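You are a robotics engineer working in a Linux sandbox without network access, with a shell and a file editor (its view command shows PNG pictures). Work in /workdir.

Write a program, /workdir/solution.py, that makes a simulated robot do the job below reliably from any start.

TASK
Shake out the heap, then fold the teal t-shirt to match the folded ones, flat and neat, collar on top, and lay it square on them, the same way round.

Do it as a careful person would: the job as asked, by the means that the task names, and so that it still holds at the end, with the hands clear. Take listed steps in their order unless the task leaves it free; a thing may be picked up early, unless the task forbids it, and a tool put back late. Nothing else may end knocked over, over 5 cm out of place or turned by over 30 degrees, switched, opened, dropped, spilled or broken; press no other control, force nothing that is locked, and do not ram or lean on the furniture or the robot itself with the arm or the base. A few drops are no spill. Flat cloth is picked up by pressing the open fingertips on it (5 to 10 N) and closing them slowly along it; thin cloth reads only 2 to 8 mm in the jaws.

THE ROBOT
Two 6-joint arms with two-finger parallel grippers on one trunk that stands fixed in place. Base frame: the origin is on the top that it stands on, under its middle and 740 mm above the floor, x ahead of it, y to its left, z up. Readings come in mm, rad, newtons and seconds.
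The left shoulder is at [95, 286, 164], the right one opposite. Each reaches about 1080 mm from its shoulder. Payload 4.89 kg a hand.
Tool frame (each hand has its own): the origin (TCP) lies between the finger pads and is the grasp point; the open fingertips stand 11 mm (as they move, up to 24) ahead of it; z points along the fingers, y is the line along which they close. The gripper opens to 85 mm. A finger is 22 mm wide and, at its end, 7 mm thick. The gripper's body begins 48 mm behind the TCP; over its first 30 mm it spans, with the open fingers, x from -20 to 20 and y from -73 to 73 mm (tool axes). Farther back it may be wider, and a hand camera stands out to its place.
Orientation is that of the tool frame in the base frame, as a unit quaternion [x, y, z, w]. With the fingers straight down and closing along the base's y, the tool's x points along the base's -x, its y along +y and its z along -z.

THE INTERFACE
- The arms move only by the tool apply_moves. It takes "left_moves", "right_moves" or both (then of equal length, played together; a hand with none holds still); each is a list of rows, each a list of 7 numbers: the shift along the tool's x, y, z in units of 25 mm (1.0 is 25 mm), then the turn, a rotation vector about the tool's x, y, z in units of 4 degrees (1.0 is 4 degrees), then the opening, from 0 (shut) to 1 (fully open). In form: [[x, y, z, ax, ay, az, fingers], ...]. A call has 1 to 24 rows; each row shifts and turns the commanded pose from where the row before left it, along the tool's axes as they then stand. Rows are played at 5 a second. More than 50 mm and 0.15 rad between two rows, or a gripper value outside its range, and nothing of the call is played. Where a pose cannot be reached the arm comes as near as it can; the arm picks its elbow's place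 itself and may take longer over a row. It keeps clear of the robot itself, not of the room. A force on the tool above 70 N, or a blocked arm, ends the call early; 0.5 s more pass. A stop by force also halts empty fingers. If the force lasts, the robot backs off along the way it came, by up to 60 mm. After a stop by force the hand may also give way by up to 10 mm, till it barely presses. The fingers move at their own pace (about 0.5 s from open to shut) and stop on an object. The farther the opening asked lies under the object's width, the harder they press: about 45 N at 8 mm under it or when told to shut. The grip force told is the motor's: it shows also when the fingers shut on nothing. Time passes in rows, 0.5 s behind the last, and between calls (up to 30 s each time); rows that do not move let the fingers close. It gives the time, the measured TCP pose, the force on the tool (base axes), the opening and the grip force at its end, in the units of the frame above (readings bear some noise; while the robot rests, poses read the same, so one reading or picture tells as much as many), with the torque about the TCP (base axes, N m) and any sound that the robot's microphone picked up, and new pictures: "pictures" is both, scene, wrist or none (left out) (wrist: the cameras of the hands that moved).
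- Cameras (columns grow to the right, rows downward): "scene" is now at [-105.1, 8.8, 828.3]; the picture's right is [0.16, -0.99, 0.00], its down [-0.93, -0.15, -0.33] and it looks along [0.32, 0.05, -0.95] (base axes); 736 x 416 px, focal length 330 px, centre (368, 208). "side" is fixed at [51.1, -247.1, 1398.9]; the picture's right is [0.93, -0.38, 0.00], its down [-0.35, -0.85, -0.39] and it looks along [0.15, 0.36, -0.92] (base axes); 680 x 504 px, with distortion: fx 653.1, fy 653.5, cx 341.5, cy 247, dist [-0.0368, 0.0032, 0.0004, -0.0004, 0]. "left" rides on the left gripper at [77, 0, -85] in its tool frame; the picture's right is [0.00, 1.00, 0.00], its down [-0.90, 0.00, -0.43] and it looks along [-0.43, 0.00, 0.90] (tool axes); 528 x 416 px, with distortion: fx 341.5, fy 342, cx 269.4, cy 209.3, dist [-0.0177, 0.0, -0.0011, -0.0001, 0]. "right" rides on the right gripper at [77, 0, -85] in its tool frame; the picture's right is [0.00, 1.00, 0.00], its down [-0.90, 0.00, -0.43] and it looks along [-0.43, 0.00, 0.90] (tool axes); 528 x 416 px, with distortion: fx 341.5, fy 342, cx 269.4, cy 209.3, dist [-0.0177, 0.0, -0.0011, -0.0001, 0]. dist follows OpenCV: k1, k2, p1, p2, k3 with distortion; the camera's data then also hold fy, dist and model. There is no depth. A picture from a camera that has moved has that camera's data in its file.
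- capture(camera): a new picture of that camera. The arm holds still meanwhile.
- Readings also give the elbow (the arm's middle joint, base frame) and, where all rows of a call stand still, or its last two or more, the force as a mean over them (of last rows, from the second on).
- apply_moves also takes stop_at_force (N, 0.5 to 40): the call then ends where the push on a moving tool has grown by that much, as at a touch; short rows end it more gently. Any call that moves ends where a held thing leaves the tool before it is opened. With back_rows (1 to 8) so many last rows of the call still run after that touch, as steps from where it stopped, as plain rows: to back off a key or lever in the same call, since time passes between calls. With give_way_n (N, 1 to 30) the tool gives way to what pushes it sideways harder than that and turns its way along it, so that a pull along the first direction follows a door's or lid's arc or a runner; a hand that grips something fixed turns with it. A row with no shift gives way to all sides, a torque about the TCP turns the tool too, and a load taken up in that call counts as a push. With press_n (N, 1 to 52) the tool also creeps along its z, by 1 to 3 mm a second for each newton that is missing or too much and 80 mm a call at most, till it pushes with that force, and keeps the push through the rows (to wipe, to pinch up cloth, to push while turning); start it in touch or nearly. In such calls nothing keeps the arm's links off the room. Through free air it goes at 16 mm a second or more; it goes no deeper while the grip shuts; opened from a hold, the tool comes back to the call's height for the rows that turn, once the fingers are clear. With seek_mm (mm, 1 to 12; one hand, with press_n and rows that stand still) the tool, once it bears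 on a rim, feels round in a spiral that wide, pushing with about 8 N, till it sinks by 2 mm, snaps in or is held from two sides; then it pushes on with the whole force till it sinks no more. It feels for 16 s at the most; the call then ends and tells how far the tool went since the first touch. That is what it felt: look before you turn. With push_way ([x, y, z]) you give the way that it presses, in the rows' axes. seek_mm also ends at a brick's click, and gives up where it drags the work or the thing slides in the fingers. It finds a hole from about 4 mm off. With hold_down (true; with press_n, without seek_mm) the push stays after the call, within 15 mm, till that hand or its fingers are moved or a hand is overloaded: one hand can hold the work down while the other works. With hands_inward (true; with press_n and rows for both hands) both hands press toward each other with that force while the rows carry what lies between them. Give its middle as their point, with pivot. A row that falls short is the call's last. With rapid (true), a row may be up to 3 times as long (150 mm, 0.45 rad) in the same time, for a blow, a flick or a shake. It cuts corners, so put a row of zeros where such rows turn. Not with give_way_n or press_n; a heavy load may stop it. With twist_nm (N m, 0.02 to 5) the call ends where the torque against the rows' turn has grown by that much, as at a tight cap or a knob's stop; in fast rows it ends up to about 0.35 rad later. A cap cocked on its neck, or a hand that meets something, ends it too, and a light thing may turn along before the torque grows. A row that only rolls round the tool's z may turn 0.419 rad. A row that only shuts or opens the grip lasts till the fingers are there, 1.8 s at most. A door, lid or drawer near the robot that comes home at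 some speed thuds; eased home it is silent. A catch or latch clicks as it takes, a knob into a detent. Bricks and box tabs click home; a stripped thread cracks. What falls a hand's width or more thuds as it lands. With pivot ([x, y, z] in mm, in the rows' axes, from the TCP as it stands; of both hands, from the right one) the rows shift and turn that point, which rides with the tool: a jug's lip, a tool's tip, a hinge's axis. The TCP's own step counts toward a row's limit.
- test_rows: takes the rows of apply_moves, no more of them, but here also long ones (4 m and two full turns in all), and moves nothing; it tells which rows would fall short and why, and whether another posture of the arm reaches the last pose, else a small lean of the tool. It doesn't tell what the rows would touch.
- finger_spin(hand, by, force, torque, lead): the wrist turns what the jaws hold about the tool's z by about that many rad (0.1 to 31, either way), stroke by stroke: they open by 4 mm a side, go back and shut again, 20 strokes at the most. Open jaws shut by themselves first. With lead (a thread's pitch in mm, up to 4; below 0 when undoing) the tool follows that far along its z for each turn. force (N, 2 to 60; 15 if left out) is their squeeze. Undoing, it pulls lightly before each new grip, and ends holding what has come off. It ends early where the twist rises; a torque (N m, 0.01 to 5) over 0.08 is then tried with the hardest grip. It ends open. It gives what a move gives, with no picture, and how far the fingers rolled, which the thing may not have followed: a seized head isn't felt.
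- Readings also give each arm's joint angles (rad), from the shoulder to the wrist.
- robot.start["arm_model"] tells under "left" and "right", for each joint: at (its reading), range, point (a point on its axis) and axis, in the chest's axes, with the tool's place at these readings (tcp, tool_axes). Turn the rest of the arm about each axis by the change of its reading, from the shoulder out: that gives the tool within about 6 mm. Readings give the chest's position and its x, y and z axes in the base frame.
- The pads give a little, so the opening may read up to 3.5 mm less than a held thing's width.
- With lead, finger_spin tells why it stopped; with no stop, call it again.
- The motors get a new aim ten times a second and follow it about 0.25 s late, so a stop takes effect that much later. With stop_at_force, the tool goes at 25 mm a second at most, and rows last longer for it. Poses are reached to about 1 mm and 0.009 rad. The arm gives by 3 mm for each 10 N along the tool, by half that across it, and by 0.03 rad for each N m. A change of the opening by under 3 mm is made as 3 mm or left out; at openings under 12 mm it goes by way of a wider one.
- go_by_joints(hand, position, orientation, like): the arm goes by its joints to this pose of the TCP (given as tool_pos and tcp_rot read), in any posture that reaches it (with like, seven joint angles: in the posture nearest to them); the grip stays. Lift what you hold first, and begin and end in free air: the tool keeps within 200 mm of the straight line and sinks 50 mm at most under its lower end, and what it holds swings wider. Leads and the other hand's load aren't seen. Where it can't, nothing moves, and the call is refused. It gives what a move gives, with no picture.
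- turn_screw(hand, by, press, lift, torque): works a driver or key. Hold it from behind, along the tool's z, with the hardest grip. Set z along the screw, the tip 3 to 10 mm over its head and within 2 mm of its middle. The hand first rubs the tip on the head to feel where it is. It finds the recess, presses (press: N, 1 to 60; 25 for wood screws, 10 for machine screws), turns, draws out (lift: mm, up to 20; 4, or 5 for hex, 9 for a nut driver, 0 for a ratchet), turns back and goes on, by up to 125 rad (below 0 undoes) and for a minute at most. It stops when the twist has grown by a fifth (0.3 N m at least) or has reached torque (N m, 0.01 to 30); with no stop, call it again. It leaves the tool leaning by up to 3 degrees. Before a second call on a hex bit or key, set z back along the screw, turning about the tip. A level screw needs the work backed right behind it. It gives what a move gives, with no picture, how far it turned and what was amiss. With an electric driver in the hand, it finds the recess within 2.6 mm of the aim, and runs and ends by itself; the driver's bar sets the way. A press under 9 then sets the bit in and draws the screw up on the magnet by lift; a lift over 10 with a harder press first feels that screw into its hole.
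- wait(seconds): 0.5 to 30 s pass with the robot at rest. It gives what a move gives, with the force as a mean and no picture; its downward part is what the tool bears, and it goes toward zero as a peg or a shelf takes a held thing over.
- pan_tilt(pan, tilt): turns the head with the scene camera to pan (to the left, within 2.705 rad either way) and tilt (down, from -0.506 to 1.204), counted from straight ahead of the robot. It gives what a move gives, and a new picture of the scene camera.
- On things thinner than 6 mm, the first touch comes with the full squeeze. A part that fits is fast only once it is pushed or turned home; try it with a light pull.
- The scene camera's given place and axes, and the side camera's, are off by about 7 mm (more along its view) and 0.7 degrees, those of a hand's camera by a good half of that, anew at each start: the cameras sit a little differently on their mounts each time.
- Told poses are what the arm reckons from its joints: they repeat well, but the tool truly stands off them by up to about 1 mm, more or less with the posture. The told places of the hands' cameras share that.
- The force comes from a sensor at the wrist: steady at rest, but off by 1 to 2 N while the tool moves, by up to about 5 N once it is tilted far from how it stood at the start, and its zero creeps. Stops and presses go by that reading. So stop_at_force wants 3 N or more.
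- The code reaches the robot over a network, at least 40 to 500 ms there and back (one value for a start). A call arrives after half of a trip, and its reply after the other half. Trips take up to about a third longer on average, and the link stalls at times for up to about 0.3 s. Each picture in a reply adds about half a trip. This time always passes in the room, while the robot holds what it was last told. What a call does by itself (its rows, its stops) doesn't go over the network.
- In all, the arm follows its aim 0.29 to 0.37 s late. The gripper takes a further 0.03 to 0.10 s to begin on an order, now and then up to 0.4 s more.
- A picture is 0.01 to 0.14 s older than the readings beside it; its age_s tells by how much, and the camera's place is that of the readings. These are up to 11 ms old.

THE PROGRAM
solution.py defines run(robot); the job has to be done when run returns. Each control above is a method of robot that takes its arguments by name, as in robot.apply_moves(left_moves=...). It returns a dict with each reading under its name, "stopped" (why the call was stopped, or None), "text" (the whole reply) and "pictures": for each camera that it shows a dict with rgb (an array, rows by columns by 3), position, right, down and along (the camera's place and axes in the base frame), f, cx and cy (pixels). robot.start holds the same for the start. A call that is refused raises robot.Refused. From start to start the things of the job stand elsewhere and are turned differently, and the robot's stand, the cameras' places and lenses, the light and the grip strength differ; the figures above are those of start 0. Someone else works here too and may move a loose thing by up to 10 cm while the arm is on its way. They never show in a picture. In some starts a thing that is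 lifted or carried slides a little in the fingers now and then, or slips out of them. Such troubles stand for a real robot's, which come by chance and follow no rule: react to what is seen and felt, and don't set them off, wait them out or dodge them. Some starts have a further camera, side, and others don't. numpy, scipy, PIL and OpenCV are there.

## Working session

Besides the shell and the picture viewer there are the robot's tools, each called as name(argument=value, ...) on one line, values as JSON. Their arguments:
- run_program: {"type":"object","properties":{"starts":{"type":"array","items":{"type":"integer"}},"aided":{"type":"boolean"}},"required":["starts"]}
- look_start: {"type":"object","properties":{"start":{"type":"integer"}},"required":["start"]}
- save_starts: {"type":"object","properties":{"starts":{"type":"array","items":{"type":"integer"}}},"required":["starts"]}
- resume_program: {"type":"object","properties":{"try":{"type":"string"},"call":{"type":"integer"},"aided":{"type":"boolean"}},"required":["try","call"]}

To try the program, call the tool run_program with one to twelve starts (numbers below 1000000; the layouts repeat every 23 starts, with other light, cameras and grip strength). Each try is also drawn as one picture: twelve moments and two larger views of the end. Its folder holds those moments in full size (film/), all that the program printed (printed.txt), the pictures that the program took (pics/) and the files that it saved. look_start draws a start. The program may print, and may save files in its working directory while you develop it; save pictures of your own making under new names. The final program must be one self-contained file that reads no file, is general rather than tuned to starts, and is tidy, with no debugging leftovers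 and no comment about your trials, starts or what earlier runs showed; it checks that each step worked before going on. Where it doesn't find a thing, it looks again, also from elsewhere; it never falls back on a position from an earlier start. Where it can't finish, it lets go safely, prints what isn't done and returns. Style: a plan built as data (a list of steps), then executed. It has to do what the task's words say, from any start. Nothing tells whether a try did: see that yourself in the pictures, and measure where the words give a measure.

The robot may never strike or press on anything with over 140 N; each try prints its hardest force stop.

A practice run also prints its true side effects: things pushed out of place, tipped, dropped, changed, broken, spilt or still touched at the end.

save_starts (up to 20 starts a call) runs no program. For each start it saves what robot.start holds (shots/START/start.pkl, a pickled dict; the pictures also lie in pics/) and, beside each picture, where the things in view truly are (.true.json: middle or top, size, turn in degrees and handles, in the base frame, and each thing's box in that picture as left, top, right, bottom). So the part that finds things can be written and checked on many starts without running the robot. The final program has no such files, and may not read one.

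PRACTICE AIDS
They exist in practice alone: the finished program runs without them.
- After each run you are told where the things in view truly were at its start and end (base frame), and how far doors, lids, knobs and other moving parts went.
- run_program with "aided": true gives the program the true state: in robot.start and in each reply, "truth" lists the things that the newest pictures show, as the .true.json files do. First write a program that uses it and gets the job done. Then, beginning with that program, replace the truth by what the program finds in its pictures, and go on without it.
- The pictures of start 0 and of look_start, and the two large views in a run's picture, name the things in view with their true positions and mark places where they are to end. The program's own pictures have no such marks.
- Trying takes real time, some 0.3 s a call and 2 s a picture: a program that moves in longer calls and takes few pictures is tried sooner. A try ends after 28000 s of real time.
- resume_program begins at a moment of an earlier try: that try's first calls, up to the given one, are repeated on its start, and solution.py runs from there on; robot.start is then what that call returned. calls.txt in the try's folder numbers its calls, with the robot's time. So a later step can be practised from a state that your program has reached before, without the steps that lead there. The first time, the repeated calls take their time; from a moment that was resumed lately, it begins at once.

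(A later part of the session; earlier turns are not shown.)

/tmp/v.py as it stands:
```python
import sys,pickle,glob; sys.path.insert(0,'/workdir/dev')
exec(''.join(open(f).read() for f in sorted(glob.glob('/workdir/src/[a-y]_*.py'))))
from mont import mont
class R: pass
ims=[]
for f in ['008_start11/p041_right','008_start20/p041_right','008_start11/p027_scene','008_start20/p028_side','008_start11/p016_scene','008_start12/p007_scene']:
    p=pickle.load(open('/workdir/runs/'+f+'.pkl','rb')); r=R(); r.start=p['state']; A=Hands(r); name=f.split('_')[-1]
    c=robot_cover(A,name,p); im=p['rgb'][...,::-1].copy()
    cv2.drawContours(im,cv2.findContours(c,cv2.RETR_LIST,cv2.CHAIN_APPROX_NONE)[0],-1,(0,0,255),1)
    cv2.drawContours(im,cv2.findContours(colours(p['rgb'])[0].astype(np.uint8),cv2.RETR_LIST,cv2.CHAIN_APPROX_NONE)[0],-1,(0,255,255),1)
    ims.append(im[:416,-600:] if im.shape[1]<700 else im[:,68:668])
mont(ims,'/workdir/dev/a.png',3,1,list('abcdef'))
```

```bash
cd /workdir; cat src/j_job.py
```

```text
# ---------------------------------------------------------------- the job

BODY = both_sides(HALF_EDGE[8:11], 12)
HEM = resampled(np.array([[-240.0, 150.0], [-240.0, -150.0]]), 12)
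SHOULDERS = both_sides(HALF_EDGE[:5], 12)
ENDS = np.vstack([HEM, SHOULDERS])[abs(np.vstack([HEM, SHOULDERS])[:, 1]) < 85]
OPEN_SIDE, FOLDED_SIDE = resampled(HALF_EDGE[8:11], 10), Frame((0, FOLD_LINE), FOLD_TAPER)(np.outer(range(-220, 160, 10), [1, 0]))
STICKS_OUT, SLEEVES_OUT = FOLD_LINE + 38, 188.0
MOST_GUESSES, MOST_LAYS, ROPE_AREA = 5, 2, 5e4

# How far from the neck, along the edge, the shoulders are taken: to spread the shirt, to lay it on its bed,
# and to do that again where the collar has flopped over.
WIDE_ARCS, LAY_ARCS, NARROW_ARCS = (235, 210, 185, 150), (180, 165, 195, 150), (160, 145, 130)
# Half spans of the hanging shirt: held by its hem, and the least when held by a side or across.
HEM_HALVES, SIDE_HALF, ACROSS_HALF = (133.0, 193.0), 176.0, 205.0
# The distances between two corners that suit the top edge from the neck to a sleeve's end.
SLEEVE_TOP = (226.0, 265.0)

# How the shirt last hung: by what, whether it was laid face up (None if not known), at which half span,
# over which frame it was laid and where the left and the right hand let go.
Hung = collections.namedtuple("Hung", "by face_up half frame ends", defaults=(None, None, None, None))


class Spoilt(Trouble):
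    """The shirt lies so that trying the same step again is of no use."""


class Sight:
    """The shirt as it was seen from above."""

    def __init__(self, view, cloth):
        self.view, self.cloth = view, cloth
        self.line, self.depth, self.clear = outline(cloth), depth_in(cloth), depth_in(view.seen)
        self.bends = bends(self.line)

    def grip_at(self, index, reach=26.0):
        """A place for a pinch inside a point of the outline: the middle of the cloth within reach of it."""
        return GRID[self.cloth & (norm(GRID - self.line[index]) < reach)].mean(0)

    def yaw_at(self, index):
        return bearing(self.line[(index + 8) % len(self.line)] - self.line[index - 8])

    def face_up(self, rim_width=8.0):
        """Whether some of the print shows, leaving a rim out."""
        return area((self.depth > rim_width) & self.view.seen & ~self.view.teal & ~self.view.wood) > 300

    def sides(self, middle, arc, face_up=False):
        """The indices that far along the outline from an index: the one on the wearer's left first, where that is the neck."""
        return [(middle + side * int(arc / CELL)) % len(self.line) for side in ((-1, 1) if face_up else (1, -1))]

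    def peaks(self, score, apart):
        """Indices on the outline with the highest scores, each well apart from those before it."""
        while np.isfinite(score.max()):
            index = int(np.argmax(score))
            yield index
            score = np.where(norm(self.line - self.line[index]) < apart, -np.inf, score)

    def tips(self, reach, count):
        """Indices of the sharp corners that reach farthest."""
        return list(itertools.islice(self.peaks(reach + 35 * np.minimum(self.bends, 1.6), 35), count))


class Worker(Eyes):
    """Finds the shirt on the table and handles it."""

    def __init__(self, robot):
        super().__init__(robot)
        self.site = self.trail = self.lane = self.bed = self.sight = self.region = None
        self.lowest = 0.0

    def cloth_in(self, view, near):
        """The shirt's mask in a view: the teal near a place that is not the pile's."""
        cloths = [blob for blob in blobs(solid(view.hide(self.site.pile_box)) & (self.site.table > -120)) if area(blob) > 2500]
        if not cloths:
            raise Trouble("the shirt is not seen")
        return max(cloths, key=lambda blob: area(blob & (norm(GRID - near) < 300)) + 0.01 * area(blob))

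    def expect(self, frame, shape, lowest=0.0):
        """Notes where the shirt is being laid, and on which side of the frame its part that hung lowest will lie."""
        points = frame(resampled(np.vstack([shape, shape[:1]]), 70))
        self.region, self.lowest = points[sample(self.site.table, points) > -40], frame.angle + lowest

    def see(self, height=4.0):
        """The shirt, seen anew unless it has not been touched since."""
        if self.sight is None:
            if self.region is None:
                self.travel(ASIDE, opening=dict.fromkeys(HANDS, 1.0))
                rough = self.cloth_in(self.head_view((300, 0, 0), 15.0), self.lane.origin)
                self.region = outline(grown(hull(rough), 60), 70)
            points, self.region = self.region, None
            view = self.look(points, height)
            cloth = self.cloth_in(view, points.mean(0))
            unseen = grown(cloth, 8) & ~view.seen & (self.site.free > 12) & (self.site.board > 30)
            if area(unseen) > 500:
                view.add(self.look(GRID[unseen].mean(0) + rim(np.array([120, 120]), 60), height).hide(self.site.pile_box))
                cloth = self.cloth_in(view, points.mean(0))
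            self.sight, self.region = Sight(view, cloth), outline(grown(hull(cloth), 30), 70)
        return self.sight

    def locate_pile(self, table, places, top=PILE_TOP):
        for place in places:
            pile = measure_pile(self.look(place + rim(PILE_HALF + 45, 60), top - 5))
            if pile is not None:
                self.site = Site(table, pile)
                self.keep_off = self.site.pile_rods
                return
        raise Trouble("the pile is not seen")

    def holds(self, hand):
        return self.opening[hand] == 0 and self.width(hand) > 1.0

    def check_hold(self, hands):
        if not all(self.holds(hand) for hand in hands):
            raise Trouble("the cloth is not in the fingers")

    def approach(self, poses, others=ASIDE, floor=120.0):
        """Brings the opened fingers down to the first of each hand's poses."""
        if not poses:
            raise Trouble("the arms have no room to take the cloth there")
        self.sight = None
        hover = {hand: (stops[0][0] + HOVER * UP, stops[0][1]) for hand, stops in poses.items()}
        self.travel({**others, **hover}, floor, opening=dict.fromkeys(poses, PINCH_OPENING / 85))
        by_board = any(sample(self.site.board, place) < 55 for place, _ in hover.values())
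        self.go(legs(poses, None, 1), **({"stop_at_force": 15} if by_board else {}))

    def squeeze(self, hands, anchor=None):
        """Presses the fingertips on the cloth and shuts them; the finger nearer to an anchor point stays where it is."""
        rows, widths = {}, np.linspace(PINCH_OPENING, 20.0, 4) if anchor is None else np.linspace(PINCH_OPENING, 12.5, 5)
        for hand in hands:
            side = 0 if anchor is None else np.sign(self.axes(hand)[:2, 1] @ (anchor - self.tip(hand)[:2]))
            closing = [[0, side * (widths[0] - widths[1]) / 50, 0, 0, 0, 0, width / 85] for width in widths]
            rows[hand] = [[0] * 6 + [widths[0] / 85], *closing, [0] * 7]
        self.send(rows, press_n=PINCH_FORCE)
        self.check_hold(hands)

    def pinch(self, poses, anchor=None, **options):
        """Pinches the cloth at the first of each hand's poses, and returns the rest of them."""
        self.approach(poses, **options)
        self.squeeze(poses, anchor)
        return legs(poses, 1)

    def take(self, lead, poses):
        """Pinches the cloth with both hands, one of them first where it has a lead; returns the rest of the poses."""
        if lead:
            self.go(self.pinch(lead), speed=200)
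            self.pinch({hand: stops for hand, stops in poses.items() if hand not in lead}, others={}, floor=200.0)
        else:
            self.pinch(poses)
        return legs(poses, 1)

    def put(self, poses, speed):
        """Carries the cloth through the poses, lets go at the last but one and draws off toward the last."""
        self.go(legs(poses, None, -1), speed=speed)
        self.grip(dict.fromkeys(poses, 0.4))
        with contextlib.suppress(Trouble):
            self.go(legs(poses, -1))

    def shake(self, hands, way, slack=np.zeros(3)):
        """Swings the hands to and fro along a level direction, after each has given the cloth some slack."""
        stroke = at(90 * way, 30)
        if self.track_room(self.lines({hand: [(self.place(hand) + stroke, self.axes(hand))] for hand in hands})) < 0:
            stroke = -80 * UP
        shifts = [0 * stroke] + [stroke, 0 * stroke, -stroke, 0 * stroke] * 2 + [0 * stroke] * 2
        self.send({hand: [[*self.axes(hand).T @ shift / 25, 0, 0, 0, 0] for shift in [-SIDE[hand] * slack] + shifts]
                   for hand in hands}, rapid=True)
        self.check_hold(hands)

    def hang(self, poses):
        """Lifts the shirt through the poses, draws it taut on the way to the last of them and shakes it.

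        Returns half the span at which it was taut."""
        self.go(legs(poses, None, -1), speed=350)
        self.check_hold(HANDS)
        self.go(legs(poses, -1), stop_at_force=3, speed=60)
        self.check_hold(HANDS)
        span = self.tip("left") - self.tip("right")
        self.shake(HANDS, -perp(unit(span[:2])), 10 * unit(span))
        return norm(span) / 2

    def lay(self, poses, above=1):
        """Lets the hanging shirt come to rest after so many poses, and lays it down along the others."""
        self.go(legs(poses, None, above), rest=3)
        self.check_hold(HANDS)
        self.put(legs(poses, above), 240)

    def lay_line(self, poses):
        """Hangs the shirt from one hand, shakes it and lays it along the trail."""
        self.go(legs(poses, None, 2), speed=400)
        self.check_hold(poses)
        self.expect(self.trail, CORNERS * [TRAIL_HALF + 50, 110], np.pi)
        self.shake(poses, self.trail.axes[0])
        self.put(legs(poses, 2), 300)

    def push(self, poses):
        """Sets the open fingertips down beside the board and shoves it along."""
        (hand, (above, down, *_)), = poses.items()
        self.travel({**ASIDE, hand: above}, 160.0, opening=dict.fromkeys(HANDS, 1.0))
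        self.go({hand: [(down[0] + 70 * UP, down[1])]})
        self.go({hand: [down]}, stop_at_force=8)
        landed = self.place(hand)[2] < down[0][2] + 2.5
        if landed:
            self.go(legs(poses, 2, 3), stop_at_force=30)
        self.go({hand: [(place + at((self.place(hand) - poses[hand][2][0])[:2], 0), axes) for place, axes in poses[hand][3:]]})
        if not landed:
            raise Trouble("the fingers do not get down beside the board")

    def let_go(self):
        """Lowers what the hands hold onto the table, opens them and lifts them off it."""
        holding = tuple(hand for hand in HANDS if self.holds(hand) and self.tip(hand)[2] > 150)
        shut = [hand for hand in HANDS if self.opening[hand] < 0.9]
        with contextlib.suppress(Trouble):
            if holding:
                self.region, self.lowest = None, self.lane.angle
                middle = np.mean([self.tip(hand)[:2] for hand in holding], 0)
                for end in (-60, 30):
                    poses = self.onward(holding, [[Station(at(0.7 * (self.tip(hand)[:2] - middle) + self.lane([along, 0]), z), self.yaw(hand))
                                                   for along, z in ((FAR_END - 80, self.tip(hand)[2]), (end, 70))] for hand in holding], TURNS_ROUND)
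                    if poses:
                        self.go(poses)
                        break
        with contextlib.suppress(Trouble):
            if shut:
                self.sight = None
                self.grip(dict.fromkeys(shut, 0.5))
                self.shift({hand: max(5.0, 150 - self.tip(hand)[2]) * UP for hand in shut})
        self.unwind()


class Job(Worker):
    """The steps of the job. Each checks what it began with or left, and raises Trouble where that is amiss."""

    def __init__(self, robot):
        super().__init__(robot)
        self.home = self.aside = self.shirt = self.lift = None
        self.pushed = self.on_pile = False
        self.guesses = self.lays = self.retry = 0
        self.hung, self.arcs = Hung("nothing"), LAY_ARCS

    def choose_places(self, site):
        self.lane, self.bed = choose_lane(site), choose_bed(site)
        self.trail = self.lane and self.bed and choose_trail(self.site, self.lane)
        return self.trail is not None

    def survey(self):
        self.keep_off = self.sight = None
        self.travel(ASIDE, opening=dict.fromkeys(HANDS, 1.0))
        view = self.head_view((300, 0, 0), 0.0)
        rough = find_pile(view.level(PILE_TOP - 5))
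        self.locate_pile(find_table(view), ([] if rough is None else [rough.origin]) + [np.array([330.0, y]) for y in (400, -400, 0)])
        self.home = self.home or self.site.pile
        self.aside = next((site.pile.origin for site in roomy_sites(self.site)[:4] if self.choose_places(site)), None)
        if self.aside is None:
            raise Trouble("no place on the table is fit for folding")
        self.region = outline(grown(hull(self.cloth_in(view, self.lane.origin)), 60), 70)

    def move_board(self, goal, cloth=None):
        """Pushes the board with its pile, square to how it first stood, until it is seen near the goal."""
        for count in range(5):
            with contextlib.suppress(Trouble) if count or self.retry else contextlib.nullcontext():
                self.locate_pile(self.site.table, [self.site.pile.origin, goal], PILE_TOP + 20 * self.on_pile)
            site = Site(self.site.table, Frame(self.site.pile.origin, self.home.angle))
            pushes = plan_pushes(site, goal) or plan_pushes(site, goal, 30.0)
            if not pushes:
                return
            (_, (start, axes), (end, _), *_), = pushes[0].values()
            if cloth and sample(cloth.depth, start + np.outer([-46, 46], axes[:, 1])).max() > -8:
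                raise Spoilt("the shirt lies where the board has to be pushed")
            self.pushed = True
            self.push(pushes[0])
            self.site = Site(site.table, Frame(site.pile.origin + (end - start)[:2] * (1 - PUSH_RUN_UP / norm(end - start)), site.pile.angle))

    def make_room(self):
        with contextlib.suppress(Trouble):
            self.locate_pile(self.site.table, [self.site.pile.origin])
        if norm(self.site.pile.origin - self.aside) > 45:
            self.move_board(self.aside, self.see())
            if not self.choose_places(self.site):
                raise Trouble("there is no room for folding")
            self.aside = self.site.pile.origin

    def put_back(self):
        if self.pushed:
            self.move_board(self.home.origin)
            if norm(self.site.pile.origin - self.home.origin) > 35:
                raise Trouble("the board is not back in its place")

    def lift_heap(self):
        """Takes the top layer near the shirt's middle, feeling down for it step by step, and shakes the shirt out from there."""
        base, self.on_pile = PILE_TOP * self.on_pile, False
        if base:
< truncated lines 293-358 >
...eeves": 6.5}.get(self.hung.by, 5.0):
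            return
        yaw = bearing(sight.line[(middle + 50) % len(sight.line)] - sight.line[middle - 50])
        face_up, turned = self.hung.face_up, bool(reversal(self.bed))
        if face_up is None:
            flap_shows_gem = area(sight.view.purple & grown(sight.cloth, 6)) > 100
            face_up = sight.face_up(20.0) or not (flap_shows_gem or turned)
        grips = np.array([sight.grip_at(index) for index in sight.sides(middle, -half, face_up != turned)])
        for order, inward in ((1, perp(heading(yaw))), (-1, None)):
            turns = [self.site.pinch_turns(grip, yaw, corner_turns(-np.sign((grip - grips.mean(0)) @ heading(yaw)))) for grip in grips[::order]]
            if all(turns):
                yield Hung("hem"), Take(grips[::order], [yaw, yaw], turns, inward)

    def tip_takes(self, sight, by, firsts, seconds):
        """Takes at two tips, one from each list of indices."""
        left = perp(heading(self.lane.angle / 2))
        for _, *pair in sorted((i + j, first, second) for i, first in enumerate(firsts) for j, second in enumerate(seconds)):
            pair.sort(key=lambda index: -sight.line[index] @ left)
            grips, yaws = np.array([sight.grip_at(index, 30) for index in pair]), [sight.yaw_at(index) for index in pair]
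            turns = [self.site.pinch_turns(grip, yaw, TURNS_ROUND) for grip, yaw in zip(grips, yaws)]
            if all(turns) and norm(grips[0] - grips[1]) > 130:
                yield Hung(by), Take(grips, yaws, turns, None)
                if unit(grips[0] - grips[1]) @ left < 0.5:
                    yield Hung(by), Take(grips[::-1], yaws[::-1], turns[::-1], None)

    def guessed_takes(self, sight):
        """Takes for a shirt that shows neither neck nor hem, by the span at which it hung and by the shape of what hung lowest."""
        along, across = Frame((0, 0), self.lowest).local(sight.line).T
        lowest = sight.tips(along, 3)
        if self.hung.ends is not None:
            corners = [sight.tips(along + 0.7 * side * across, 2) for side in (1, -1)]
            best = [tips[0] for tips in corners]
            apart, sharp = norm(np.subtract(*sight.line[best])), sight.bends[best].min() > 0.9
            if self.hung.half > ACROSS_HALF and (apart > SLEEVE_TOP[1] or (sharp and apart < SLEEVE_TOP[0])):
                yield from self.tip_takes(sight, "corners", *corners)
            # From a sleeve's tip the edge runs straighter and flatter toward the other sleeve than toward the armpit.
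            straighter = -np.diff(norm(sight.line[sight.sides(lowest[0], 160)] - sight.line[lowest[0]]))[0]
            flatter = -np.diff(along[sight.sides(lowest[0], 130)])[0]
            if self.hung.half < SIDE_HALF and (abs(straighter) < 15 or sight.bends[lowest[0]] < 1.05):
                yield from self.wide_takes(sight, self.far_peak(sight))
            held = self.hung.ends[int(straighter + 0.25 * flatter < 0)]
            yield from self.tip_takes(sight, "sleeves", lowest[:2], sight.tips(-norm(sight.line - held), 3))
        for low in lowest:
            yield from self.tip_takes(sight, "ends", [low], sight.tips(norm(sight.line - sight.line[low]), 4))

    def takes(self, sight):
        """All takes for spreading the shirt, the most promising first, each with how it will then hang."""
        yield from self.hem_takes(sight)
        yield from self.wide_takes(sight, self.neck_in(sight))
        self.guesses += 1
        if self.guesses <= MOST_GUESSES and (self.hung.ends is None or area(sight.cloth) > ROPE_AREA):
            yield from self.guessed_takes(sight)

    def spread_once(self, sight):
        """Takes the shirt with both hands, stretches it, shakes it and spreads it on the lane."""
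        for hung, take in self.takes(sight):
            lift = plan_lift(self.site, take, self.lane, lane_ways)
            if lift:
                break
        else:
            raise Spoilt("the shirt is still tangled")
        poses = self.take(*lift)
        self.hung, self.lays = Hung("nothing"), 0
        half = self.hang(poses)
        if hung.by in ("hem", "corners"):
            hung = Hung("hem" if HEM_HALVES[0] < half < HEM_HALVES[1] else "corners")
        for share, turns in ((1.0, TURNS_ROUND[:3]), (0.8, TURNS_ROUND[:3]), (0.7, (1.5, -1.5, 2.4, -2.4, 0.0))):
            for _, ways in spreading_options(self.site, self.lane, [self.yaw(hand) for hand in HANDS], share * (half - 8)):
                poses = self.onward(HANDS, ways, turns)
                if poses:
                    self.expect(self.lane, np.vstack([LANE_EDGE, LANE_EDGE[::-1] * [1, -1]]) * [1.12, 1.25])
                    self.lay(poses)
                    self.hung = hung._replace(half=half, frame=self.lane, ends=np.array([way[-2].tip[:2] for way in ways]))
                    return
        raise Trouble("the arms have no room to spread the shirt")

    def plan_lay(self, sight):
        """Plans the lift by the shoulders that leads onto the bed, and tells whether there is one."""
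        takes = self.shoulder_takes(sight, self.neck_in(sight), self.arcs if self.lays < MOST_LAYS else ())
        self.lift = next((lift for lift in (plan_lift(self.site, take, self.bed, shoulder_ways) for take in takes) if lift), None)
        return self.lift is not None

    def spread_out(self):
        """Goes from corners to corners until the shoulders can be taken."""
        while not self.plan_lay(self.see()):
            if self.now["clock"] > TIME_LIMIT:
                raise Trouble("the time is up")
            self.spread_once(self.see())

    def lay_flat(self):
        """Takes the shirt by its shoulders, shakes it and lays it face down on its bed."""
        self.lays += 1
        poses, hands, count = self.take(*self.lift), hands_for(self.bed), len(bed_ways(self.bed, (0, 0), 0)[0])
        self.hung = Hung("nothing")
        half = self.hang(legs(poses, None, -count))
        self.expect(self.bed, EDGE * 1.06, np.pi)
        yaws = squared([self.yaw(hand) for hand in hands], self.bed)
        plans = (self.onward(hands, bed_ways(self.bed, yaws, half - slack), EDGE_TURNS) for slack in (6, 14, 24))
        self.lay(next(filter(None, plans), legs(poses, -count)), 2)
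        self.shirt, self.hung = self.bed, Hung("shoulders", False, half, self.bed)

    def in_sight(self, sight, model):
        """The points of a model of the shirt that are seen on the open table."""
        points = self.shirt(model)
        return model[(sample(self.site.free, points) > 5) & (sample(sight.clear, points) > 8)]

    def refit(self, sight, model):
        for scale in (20.0, 8.0):
            shown = self.in_sight(sight, model)
            if len(shown) < len(model) / 4:
                raise Spoilt("too little of the shirt is seen")
            self.shirt, _ = fit_edge(sight.depth, shown, self.shirt, scale)

    def flatness(self, sight):
        """How far the sides, the hem and the shoulders lie off their places, the share in creases and the sleeves' reach."""
        self.refit(sight, np.vstack([BODY, HEM, SHOULDERS]))
        off = [np.percentile([0, *abs(sample(sight.depth, self.shirt(self.in_sight(sight, model))))], 90) for model in (BODY, HEM, SHOULDERS)]
        across = self.shirt.local(sight.line)[:, 1]
        sleeves = [(side * across).max() for side in (1, -1) if len(self.in_sight(sight, np.array([[90, side * (SLEEVES_OUT + 10)]])))]
        return (*off, creases(sight.view, filled(self.shirt(CORNERS * [225, 150]))), min(sleeves, default=SLEEVES_OUT))

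    def check_flat(self):
        sight = self.see()
        sides, hem, shoulders, creased, sleeves = self.flatness(sight)
        self.arcs = NARROW_ARCS if shoulders > 18 else LAY_ARCS
        if sides > 14 or hem > 14 or shoulders > 18 or creased > 0.05 or sight.face_up():
            raise Spoilt("the shirt does not lie flat and face down")
        if sleeves < SLEEVES_OUT and self.plan_lay(sight):
            raise Spoilt("a sleeve lies under the body")

    def fold(self, poses, toward, speed):
        """Pinches an edge without drawing the shirt along, and carries it over to where a mirror shows the pinch."""
        rest = self.pinch(poses, self.shirt.origin)
        for hand, stops in rest.items():
            drift = (self.place(hand) - poses[hand][0][0])[:2]
            shares = np.minimum(1, np.arange(1, len(stops) + 1) / (len(stops) - 1))
            rest[hand] = [(place + at(drift - 2 * share * (drift @ toward) * toward, 0), axes) for (place, axes), share in zip(stops, shares)]
        self.put(rest, speed)

    def fold_grips(self, sight, side):
        """Where to take what sticks out beyond the fold on one side, best first: at the sleeve and the hem, or at one of them."""
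        (along, out), found = (self.shirt.local(sight.line) * [1, side]).T, []
        for region, best, slant, count in ((along > -70, 112, 0.5, 7), (along <= -70, -260, 0.25, 3)):
            score = np.where(region & (out > STICKS_OUT), out - slant * abs(along - best), -np.inf)
            grips = (sight.grip_at(index, 22) for index in sight.peaks(score, 28))
            grips = itertools.islice((grip for grip in grips if self.site.pinch_turns(grip, self.shirt.angle)), count)
            found.append([(rank / count, self.shirt.local(grip) * [1, side]) for rank, grip in enumerate(grips)])
        pairs = sorted(itertools.product(*found), key=lambda pair: pair[0][0] + pair[1][0])
        return [[grip for _, grip in pair] for pair in pairs] + [[grip] for grips in found for _, grip in grips]

    def fold_side(self, side):
        """Folds the right side (-1) or, after it, the left one (1) onto the back."""
        for attempt in range(4):
            sight = self.see(8.0)
            edges = [FOLDED_SIDE if attempt else OPEN_SIDE, (FOLDED_SIDE if side > 0 else OPEN_SIDE) * [1, -1]]
            self.refit(sight, np.vstack([ENDS, *edges]) * [1, side])
            options = self.fold_grips(sight, side)
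            if not options:
                return
            plans = filter(None, (self.site.plan(*side_ways(self.shirt, side, grips))[1] for grips in options))
            self.fold([None, *itertools.islice(plans, 1 + self.retry)][-1], self.shirt.axes[1], 140)
        raise Spoilt("the side does not stay folded")

    def box(self, sight, length):
        """The frame and the half sizes of the folded shirt, which has to be square and of about this half length."""
        frame, half, misses = fit_box(sight.line, self.shirt)
        hanging_over = max(0.0, length - half[0]) * (sample(self.site.table, frame(both_sides([half[0], 50]))).min() < 10)
        frame, half = Frame(frame([hanging_over, 0]), frame.angle), half + [hanging_over, 0]
        misses = misses[sample(self.site.table, sight.line) > 10]
        if abs(half - [length, FOLD_LINE + 5]).max() > 17 or hanging_over > 25 or misses.max() > 24 or misses.min() < -32:
            raise Spoilt("the shirt is not folded square")
        return frame, half

    def fold_half(self):
        sight = self.see(8.0)
        self.shirt, half = self.box(sight, 230)
        local = self.shirt.local(sight.line)
        hem = local[local[:, 0] < 30 - half[0]]
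        corners = [[hem[np.argsort(abs(hem[:, 1] - 0.78 * across))[:8], 0].mean(), across] for across in (hem[:, 1].max(), hem[:, 1].min())]
        self.fold(plan_half_fold(self.site, self.shirt, np.array(corners), max(local[:, 0].max(), half[0]))[1], self.shirt.axes[0], 160)
        self.expect(self.shirt, CORNERS * [160, 150] + [117, 0])

    def stack(self):
        self.locate_pile(self.site.table, [self.site.pile.origin])
        packet, half = self.box(self.see(18.0), 116)
        poses = self.pinch(plan_stack(self.site, Frame(packet([-half[0], 0]), packet.angle))[1], packet.origin)
        self.go(legs(poses, None, -5), speed=180, rest=2)
        self.check_hold(HANDS)
        self.on_pile = True
        self.put(legs(poses, -5), 120)

    def neatness(self):
        """Of the shirt on the pile: where its collar lies, its turn, how far its edges lie beyond the pile's and how far a part sticks out."""
        pile = self.site.pile
        view = self.look(pile(rim(PILE_HALF + 70, 60)), PILE_TOP + 15)
        cloths = blobs(solid(view) & filled(pile(CORNERS * (PILE_HALF + 120))))
        printed = cloths and find_print(view, cloths[0])
        if not printed:
            raise Spoilt("the print is not on top")
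        box, half, misses = fit_box(outline(cloths[0]), pile)
        beyond = (abs(pile.local(box(CORNERS * half))) - PILE_HALF).max()
        return (*pile.local(printed(HALF_EDGE[0])), wrap(printed.angle + np.pi - pile.angle), beyond, misses.max())

    def check_stack(self):
        along, across, turn, beyond, out = self.neatness()
        if abs(along - COLLAR_AT) > 25 or abs(across) > 24 or abs(turn) > 0.17 or beyond > 22 or out > 13:
            raise Spoilt("the shirt does not lie neatly on the pile")


Step = collections.namedtuple("Step", "name action tries back")
PLAN = [
    Step("survey the table", Job.survey, 3, "survey the table"),
    Step("shake out the heap", Job.lift_heap, 4, "survey the table"),
    Step("push the pile aside if room is short", Job.make_room, 3, "shake out the heap"),
    Step("shake it out from a tip", Job.hang_by_tip, 3, "shake out the heap"),
    Step("spread it out", Job.spread_out, 3, "push the pile aside if room is short"),
    Step("lay it face down", Job.lay_flat, 1, "spread it out"),
    Step("check that it lies flat", Job.check_flat, 2, "spread it out"),
    Step("fold the right side in", lambda job: job.fold_side(-1), 3, "shake out the heap"),
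    Step("fold the left side in", lambda job: job.fold_side(1), 3, "shake out the heap"),
    Step("fold it in half", Job.fold_half, 3, "shake out the heap"),
    Step("lay it on the pile", Job.stack, 3, "shake out the heap"),
    Step("check it on the pile", Job.check_stack, 3, "shake out the heap"),
    Step("push the pile back", Job.put_back, 3, "push the pile back"),
]
TIME_LIMIT, MOST_TROUBLES = 1500.0, 80


def run(robot):
    job, names = Job(robot), [step.name for step in PLAN]
    index = troubles = 0
    while index < len(PLAN) and troubles < MOST_TROUBLES and job.now["clock"] < TIME_LIMIT:
        step = PLAN[index]
        try:
            step.action(job)
            index, job.retry = index + 1, 0
        except Trouble as trouble:
            print(f"{step.name}: {trouble}")
            job.let_go()
            job.retry, troubles = job.retry + 1, troubles + 1
            if isinstance(trouble, Spoilt) or job.retry >= step.tries:
                index, job.retry = names.index(step.back), 0
    job.let_go()
    with contextlib.suppress(Trouble):
        if index < len(PLAN):
            job.retry = 1
            job.put_back()
    with contextlib.suppress(Trouble):
        job.travel(DONE, opening=dict.fromkeys(HANDS, 1.0))
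    if index < len(PLAN):
        print("Not done: " + "; ".join(names[index:]))
```

```bash
cd /workdir; sed -n 288,362p src/j_job.py; cat /tmp/q76.py; cat dev/v.py | head -80
```

```text
    def lift_heap(self):
        """Takes the top layer near the shirt's middle, feeling down for it step by step, and shakes the shirt out from there."""
        base, self.on_pile = PILE_TOP * self.on_pile, False
        if base:
            spots = self.site.pile(self.dice.uniform(-50, 50, (12, 2)))
        else:
            depth, middle = np.minimum(self.see().depth, self.site.free - 20), GRID[self.see().cloth].mean(0)
            spots = GRID[depth >= min(45.0, 0.7 * depth.max())]
            spots = [spots[np.argmin(norm(spots - middle - self.dice.normal(size=2) * scatter))] for scatter in range(15, 75, 5)]
        plans = (self.site.plan([trail_way(self.trail, pinch_at(spot, 0.0, base + 34))], [TURNS_ROUND])[1] for spot in spots)
        poses = next((poses for poses in plans if poses), None)
        self.approach(poses)
        hand, = poses
        for drop in (12, 11, 0):
            self.grip({hand: 0.0})
            if self.width(hand) > 1.8:
                break
            self.shift({hand: -max(drop, 1) * UP}, opening={hand: PINCH_OPENING / 85})
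        else:
            if base:
                raise Trouble("the shirt is not on the pile")
            self.squeeze(poses)
        self.lay_line(legs(poses, 1))

    def hang_by_tip(self):
        """Shakes the shirt out from the tip that hung lowest, so that it lies with two opposite corners at its ends."""
        sight = self.see()
        for tip in sight.tips(sight.line @ heading(self.lowest), 5):
            pinch = pinch_at(sight.grip_at(tip), sight.yaw_at(tip))
            turns = self.site.pinch_turns(pinch.tip[:2], pinch.yaw, TURNS_ROUND)
            poses = turns and self.site.plan([trail_way(self.trail, pinch)], [turns])[1]
            if poses:
                self.hung, self.guesses, self.lays = Hung("one tip"), 0, 0
                return self.lay_line(self.pinch(poses))
        raise Spoilt("no tip of the shirt can be taken")

    def far_peak(self, sight):
        """The index of the point of the outline that lies farthest ahead in the middle of where the shirt was laid."""
        along, across = self.hung.frame.local(sight.line).T
        return int(np.argmax(along - 2 * abs(across)))

    def neck_in(self, sight):
        """The index of the neck on the outline, or None where the shoulders do not show."""
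        printed, due = find_print(sight.view, sight.cloth), self.hung.by == "hem" or self.hung.frame is self.bed
        neck, misfit = find_neck(sight.line, printed(HALF_EDGE[0]) if printed else sight.line[self.far_peak(sight)] if due else None)
        width = np.ptp(sight.line @ unit(np.subtract(*sight.line[sight.sides(neck, 110)])))
        wide_open = area(sight.cloth) > 8e4 and width > 330
        fits = misfit < (6.5 if wide_open and self.hung.by == "hem" else 3.2) if due else misfit < 2.4 and wide_open
        return neck if fits else None

    def shoulder_takes(self, sight, neck, arcs, order=1):
        """Takes on both sides of the neck; with order 1 the wearer's left one comes first."""
        for arc in () if neck is None else arcs:
            spots = sight.sides(neck, order * arc, sight.face_up())
            yaws = [sight.yaw_at(spot) for spot in spots]
            grips = sight.line[spots] + 8 * np.array([perp(heading(yaw)) for yaw in yaws])
            turns = [self.site.pinch_turns(grip, yaw, EDGE_TURNS) for grip, yaw in zip(grips, yaws)]
            if all(turns):
                yield Take(grips, yaws, turns, None)

    def wide_takes(self, sight, neck):
        """Takes at the sleeves on both sides of the neck, each with how the shirt will then lie."""
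        for arc, order in itertools.product(WIDE_ARCS, (1, -1)):
            for take in self.shoulder_takes(sight, neck, [arc], order):
                yield Hung("shoulders", order > 0), take

    def hem_takes(self, sight):
        """Takes at the hem's corners, if it shows: first the one that will leave the shirt with the right face up for its bed."""
        misfit, middle, half = find_hem(sight.line, self.lowest)
        if misfit > {"shoulders": 11.0, "sleeves": 6.5}.get(self.hung.by, 5.0):
            return
        yaw = bearing(sight.line[(middle + 50) % len(sight.line)] - sight.line[middle - 50])
        face_up, turned = self.hung.face_up, bool(reversal(self.bed))
        if face_up is None:
exec(open('/workdir/dev/lib.py').read())
def body(pile,z=85):
    P=np.array([at(p,z) for p in pile(rim(PILE_HALF+8,15))]+[at(pile.origin,z)]); return (P,P,np.zeros(len(P)))
for n in range(23):
    pile=pile_of(n); B=body(pile); out='%2d'%n
    for name,poses in(('DONE',DONE),('ASIDE',ASIDE),('REST',REST)):
        out+=' %s %.0f'%(name,min(gap(part(links_at(h,inverse(h,*poses[h])),slice(1,11)),B)[0] for h in HANDS))
    h='left' if pile.origin[1]>0 else 'right'; out+=' base %.0f |'%gap(part(links_at(h,PARKED[h]),slice(0,1)),B)[0]
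    for a in range(-70,111,20):
        a=np.radians(a)*SIDE[h]; q=inverse(h,at(SHOULDER[h][:2]+430*heading(a),330),fingers_down(a))
        out+=' %.0f'%gap(part(links_at(h,q),slice(1,11)),B)[0]+('!' if own_room(h,q)[0]<15 else '')
    print(out)
# unfinished endings: gap of the seen cloth
for d in sorted(glob.glob('runs/02[367]_*')):
    fs=sorted(glob.glob(d+'/p[0-9]*.pkl')); p=pickle.load(open(fs[-1],'rb'))
    if 'see' not in p['names']: continue
    v=load(fs[-1]); m=blobs(solid(v.hide(Site(GRID[...,0]*0+100,Frame(p['pile'][:2],p['pile'][2])).pile_box)))[0]; L=outline(m,10); P=np.c_[L,np.full(len(L),20.)]; B=(P,P,np.zeros(len(P)))
    print(d[-12:],'links %.0f'%min(gap(part(links_at(h,inverse(h,*DONE[h])),slice(1,11)),B)[0] for h in HANDS),'base %.0f'%sample(BASE_DISTANCES-70,L).min(),'mast %.0f'%(norm(L).min()-42))
TIME_LIMIT = 1000.0
```

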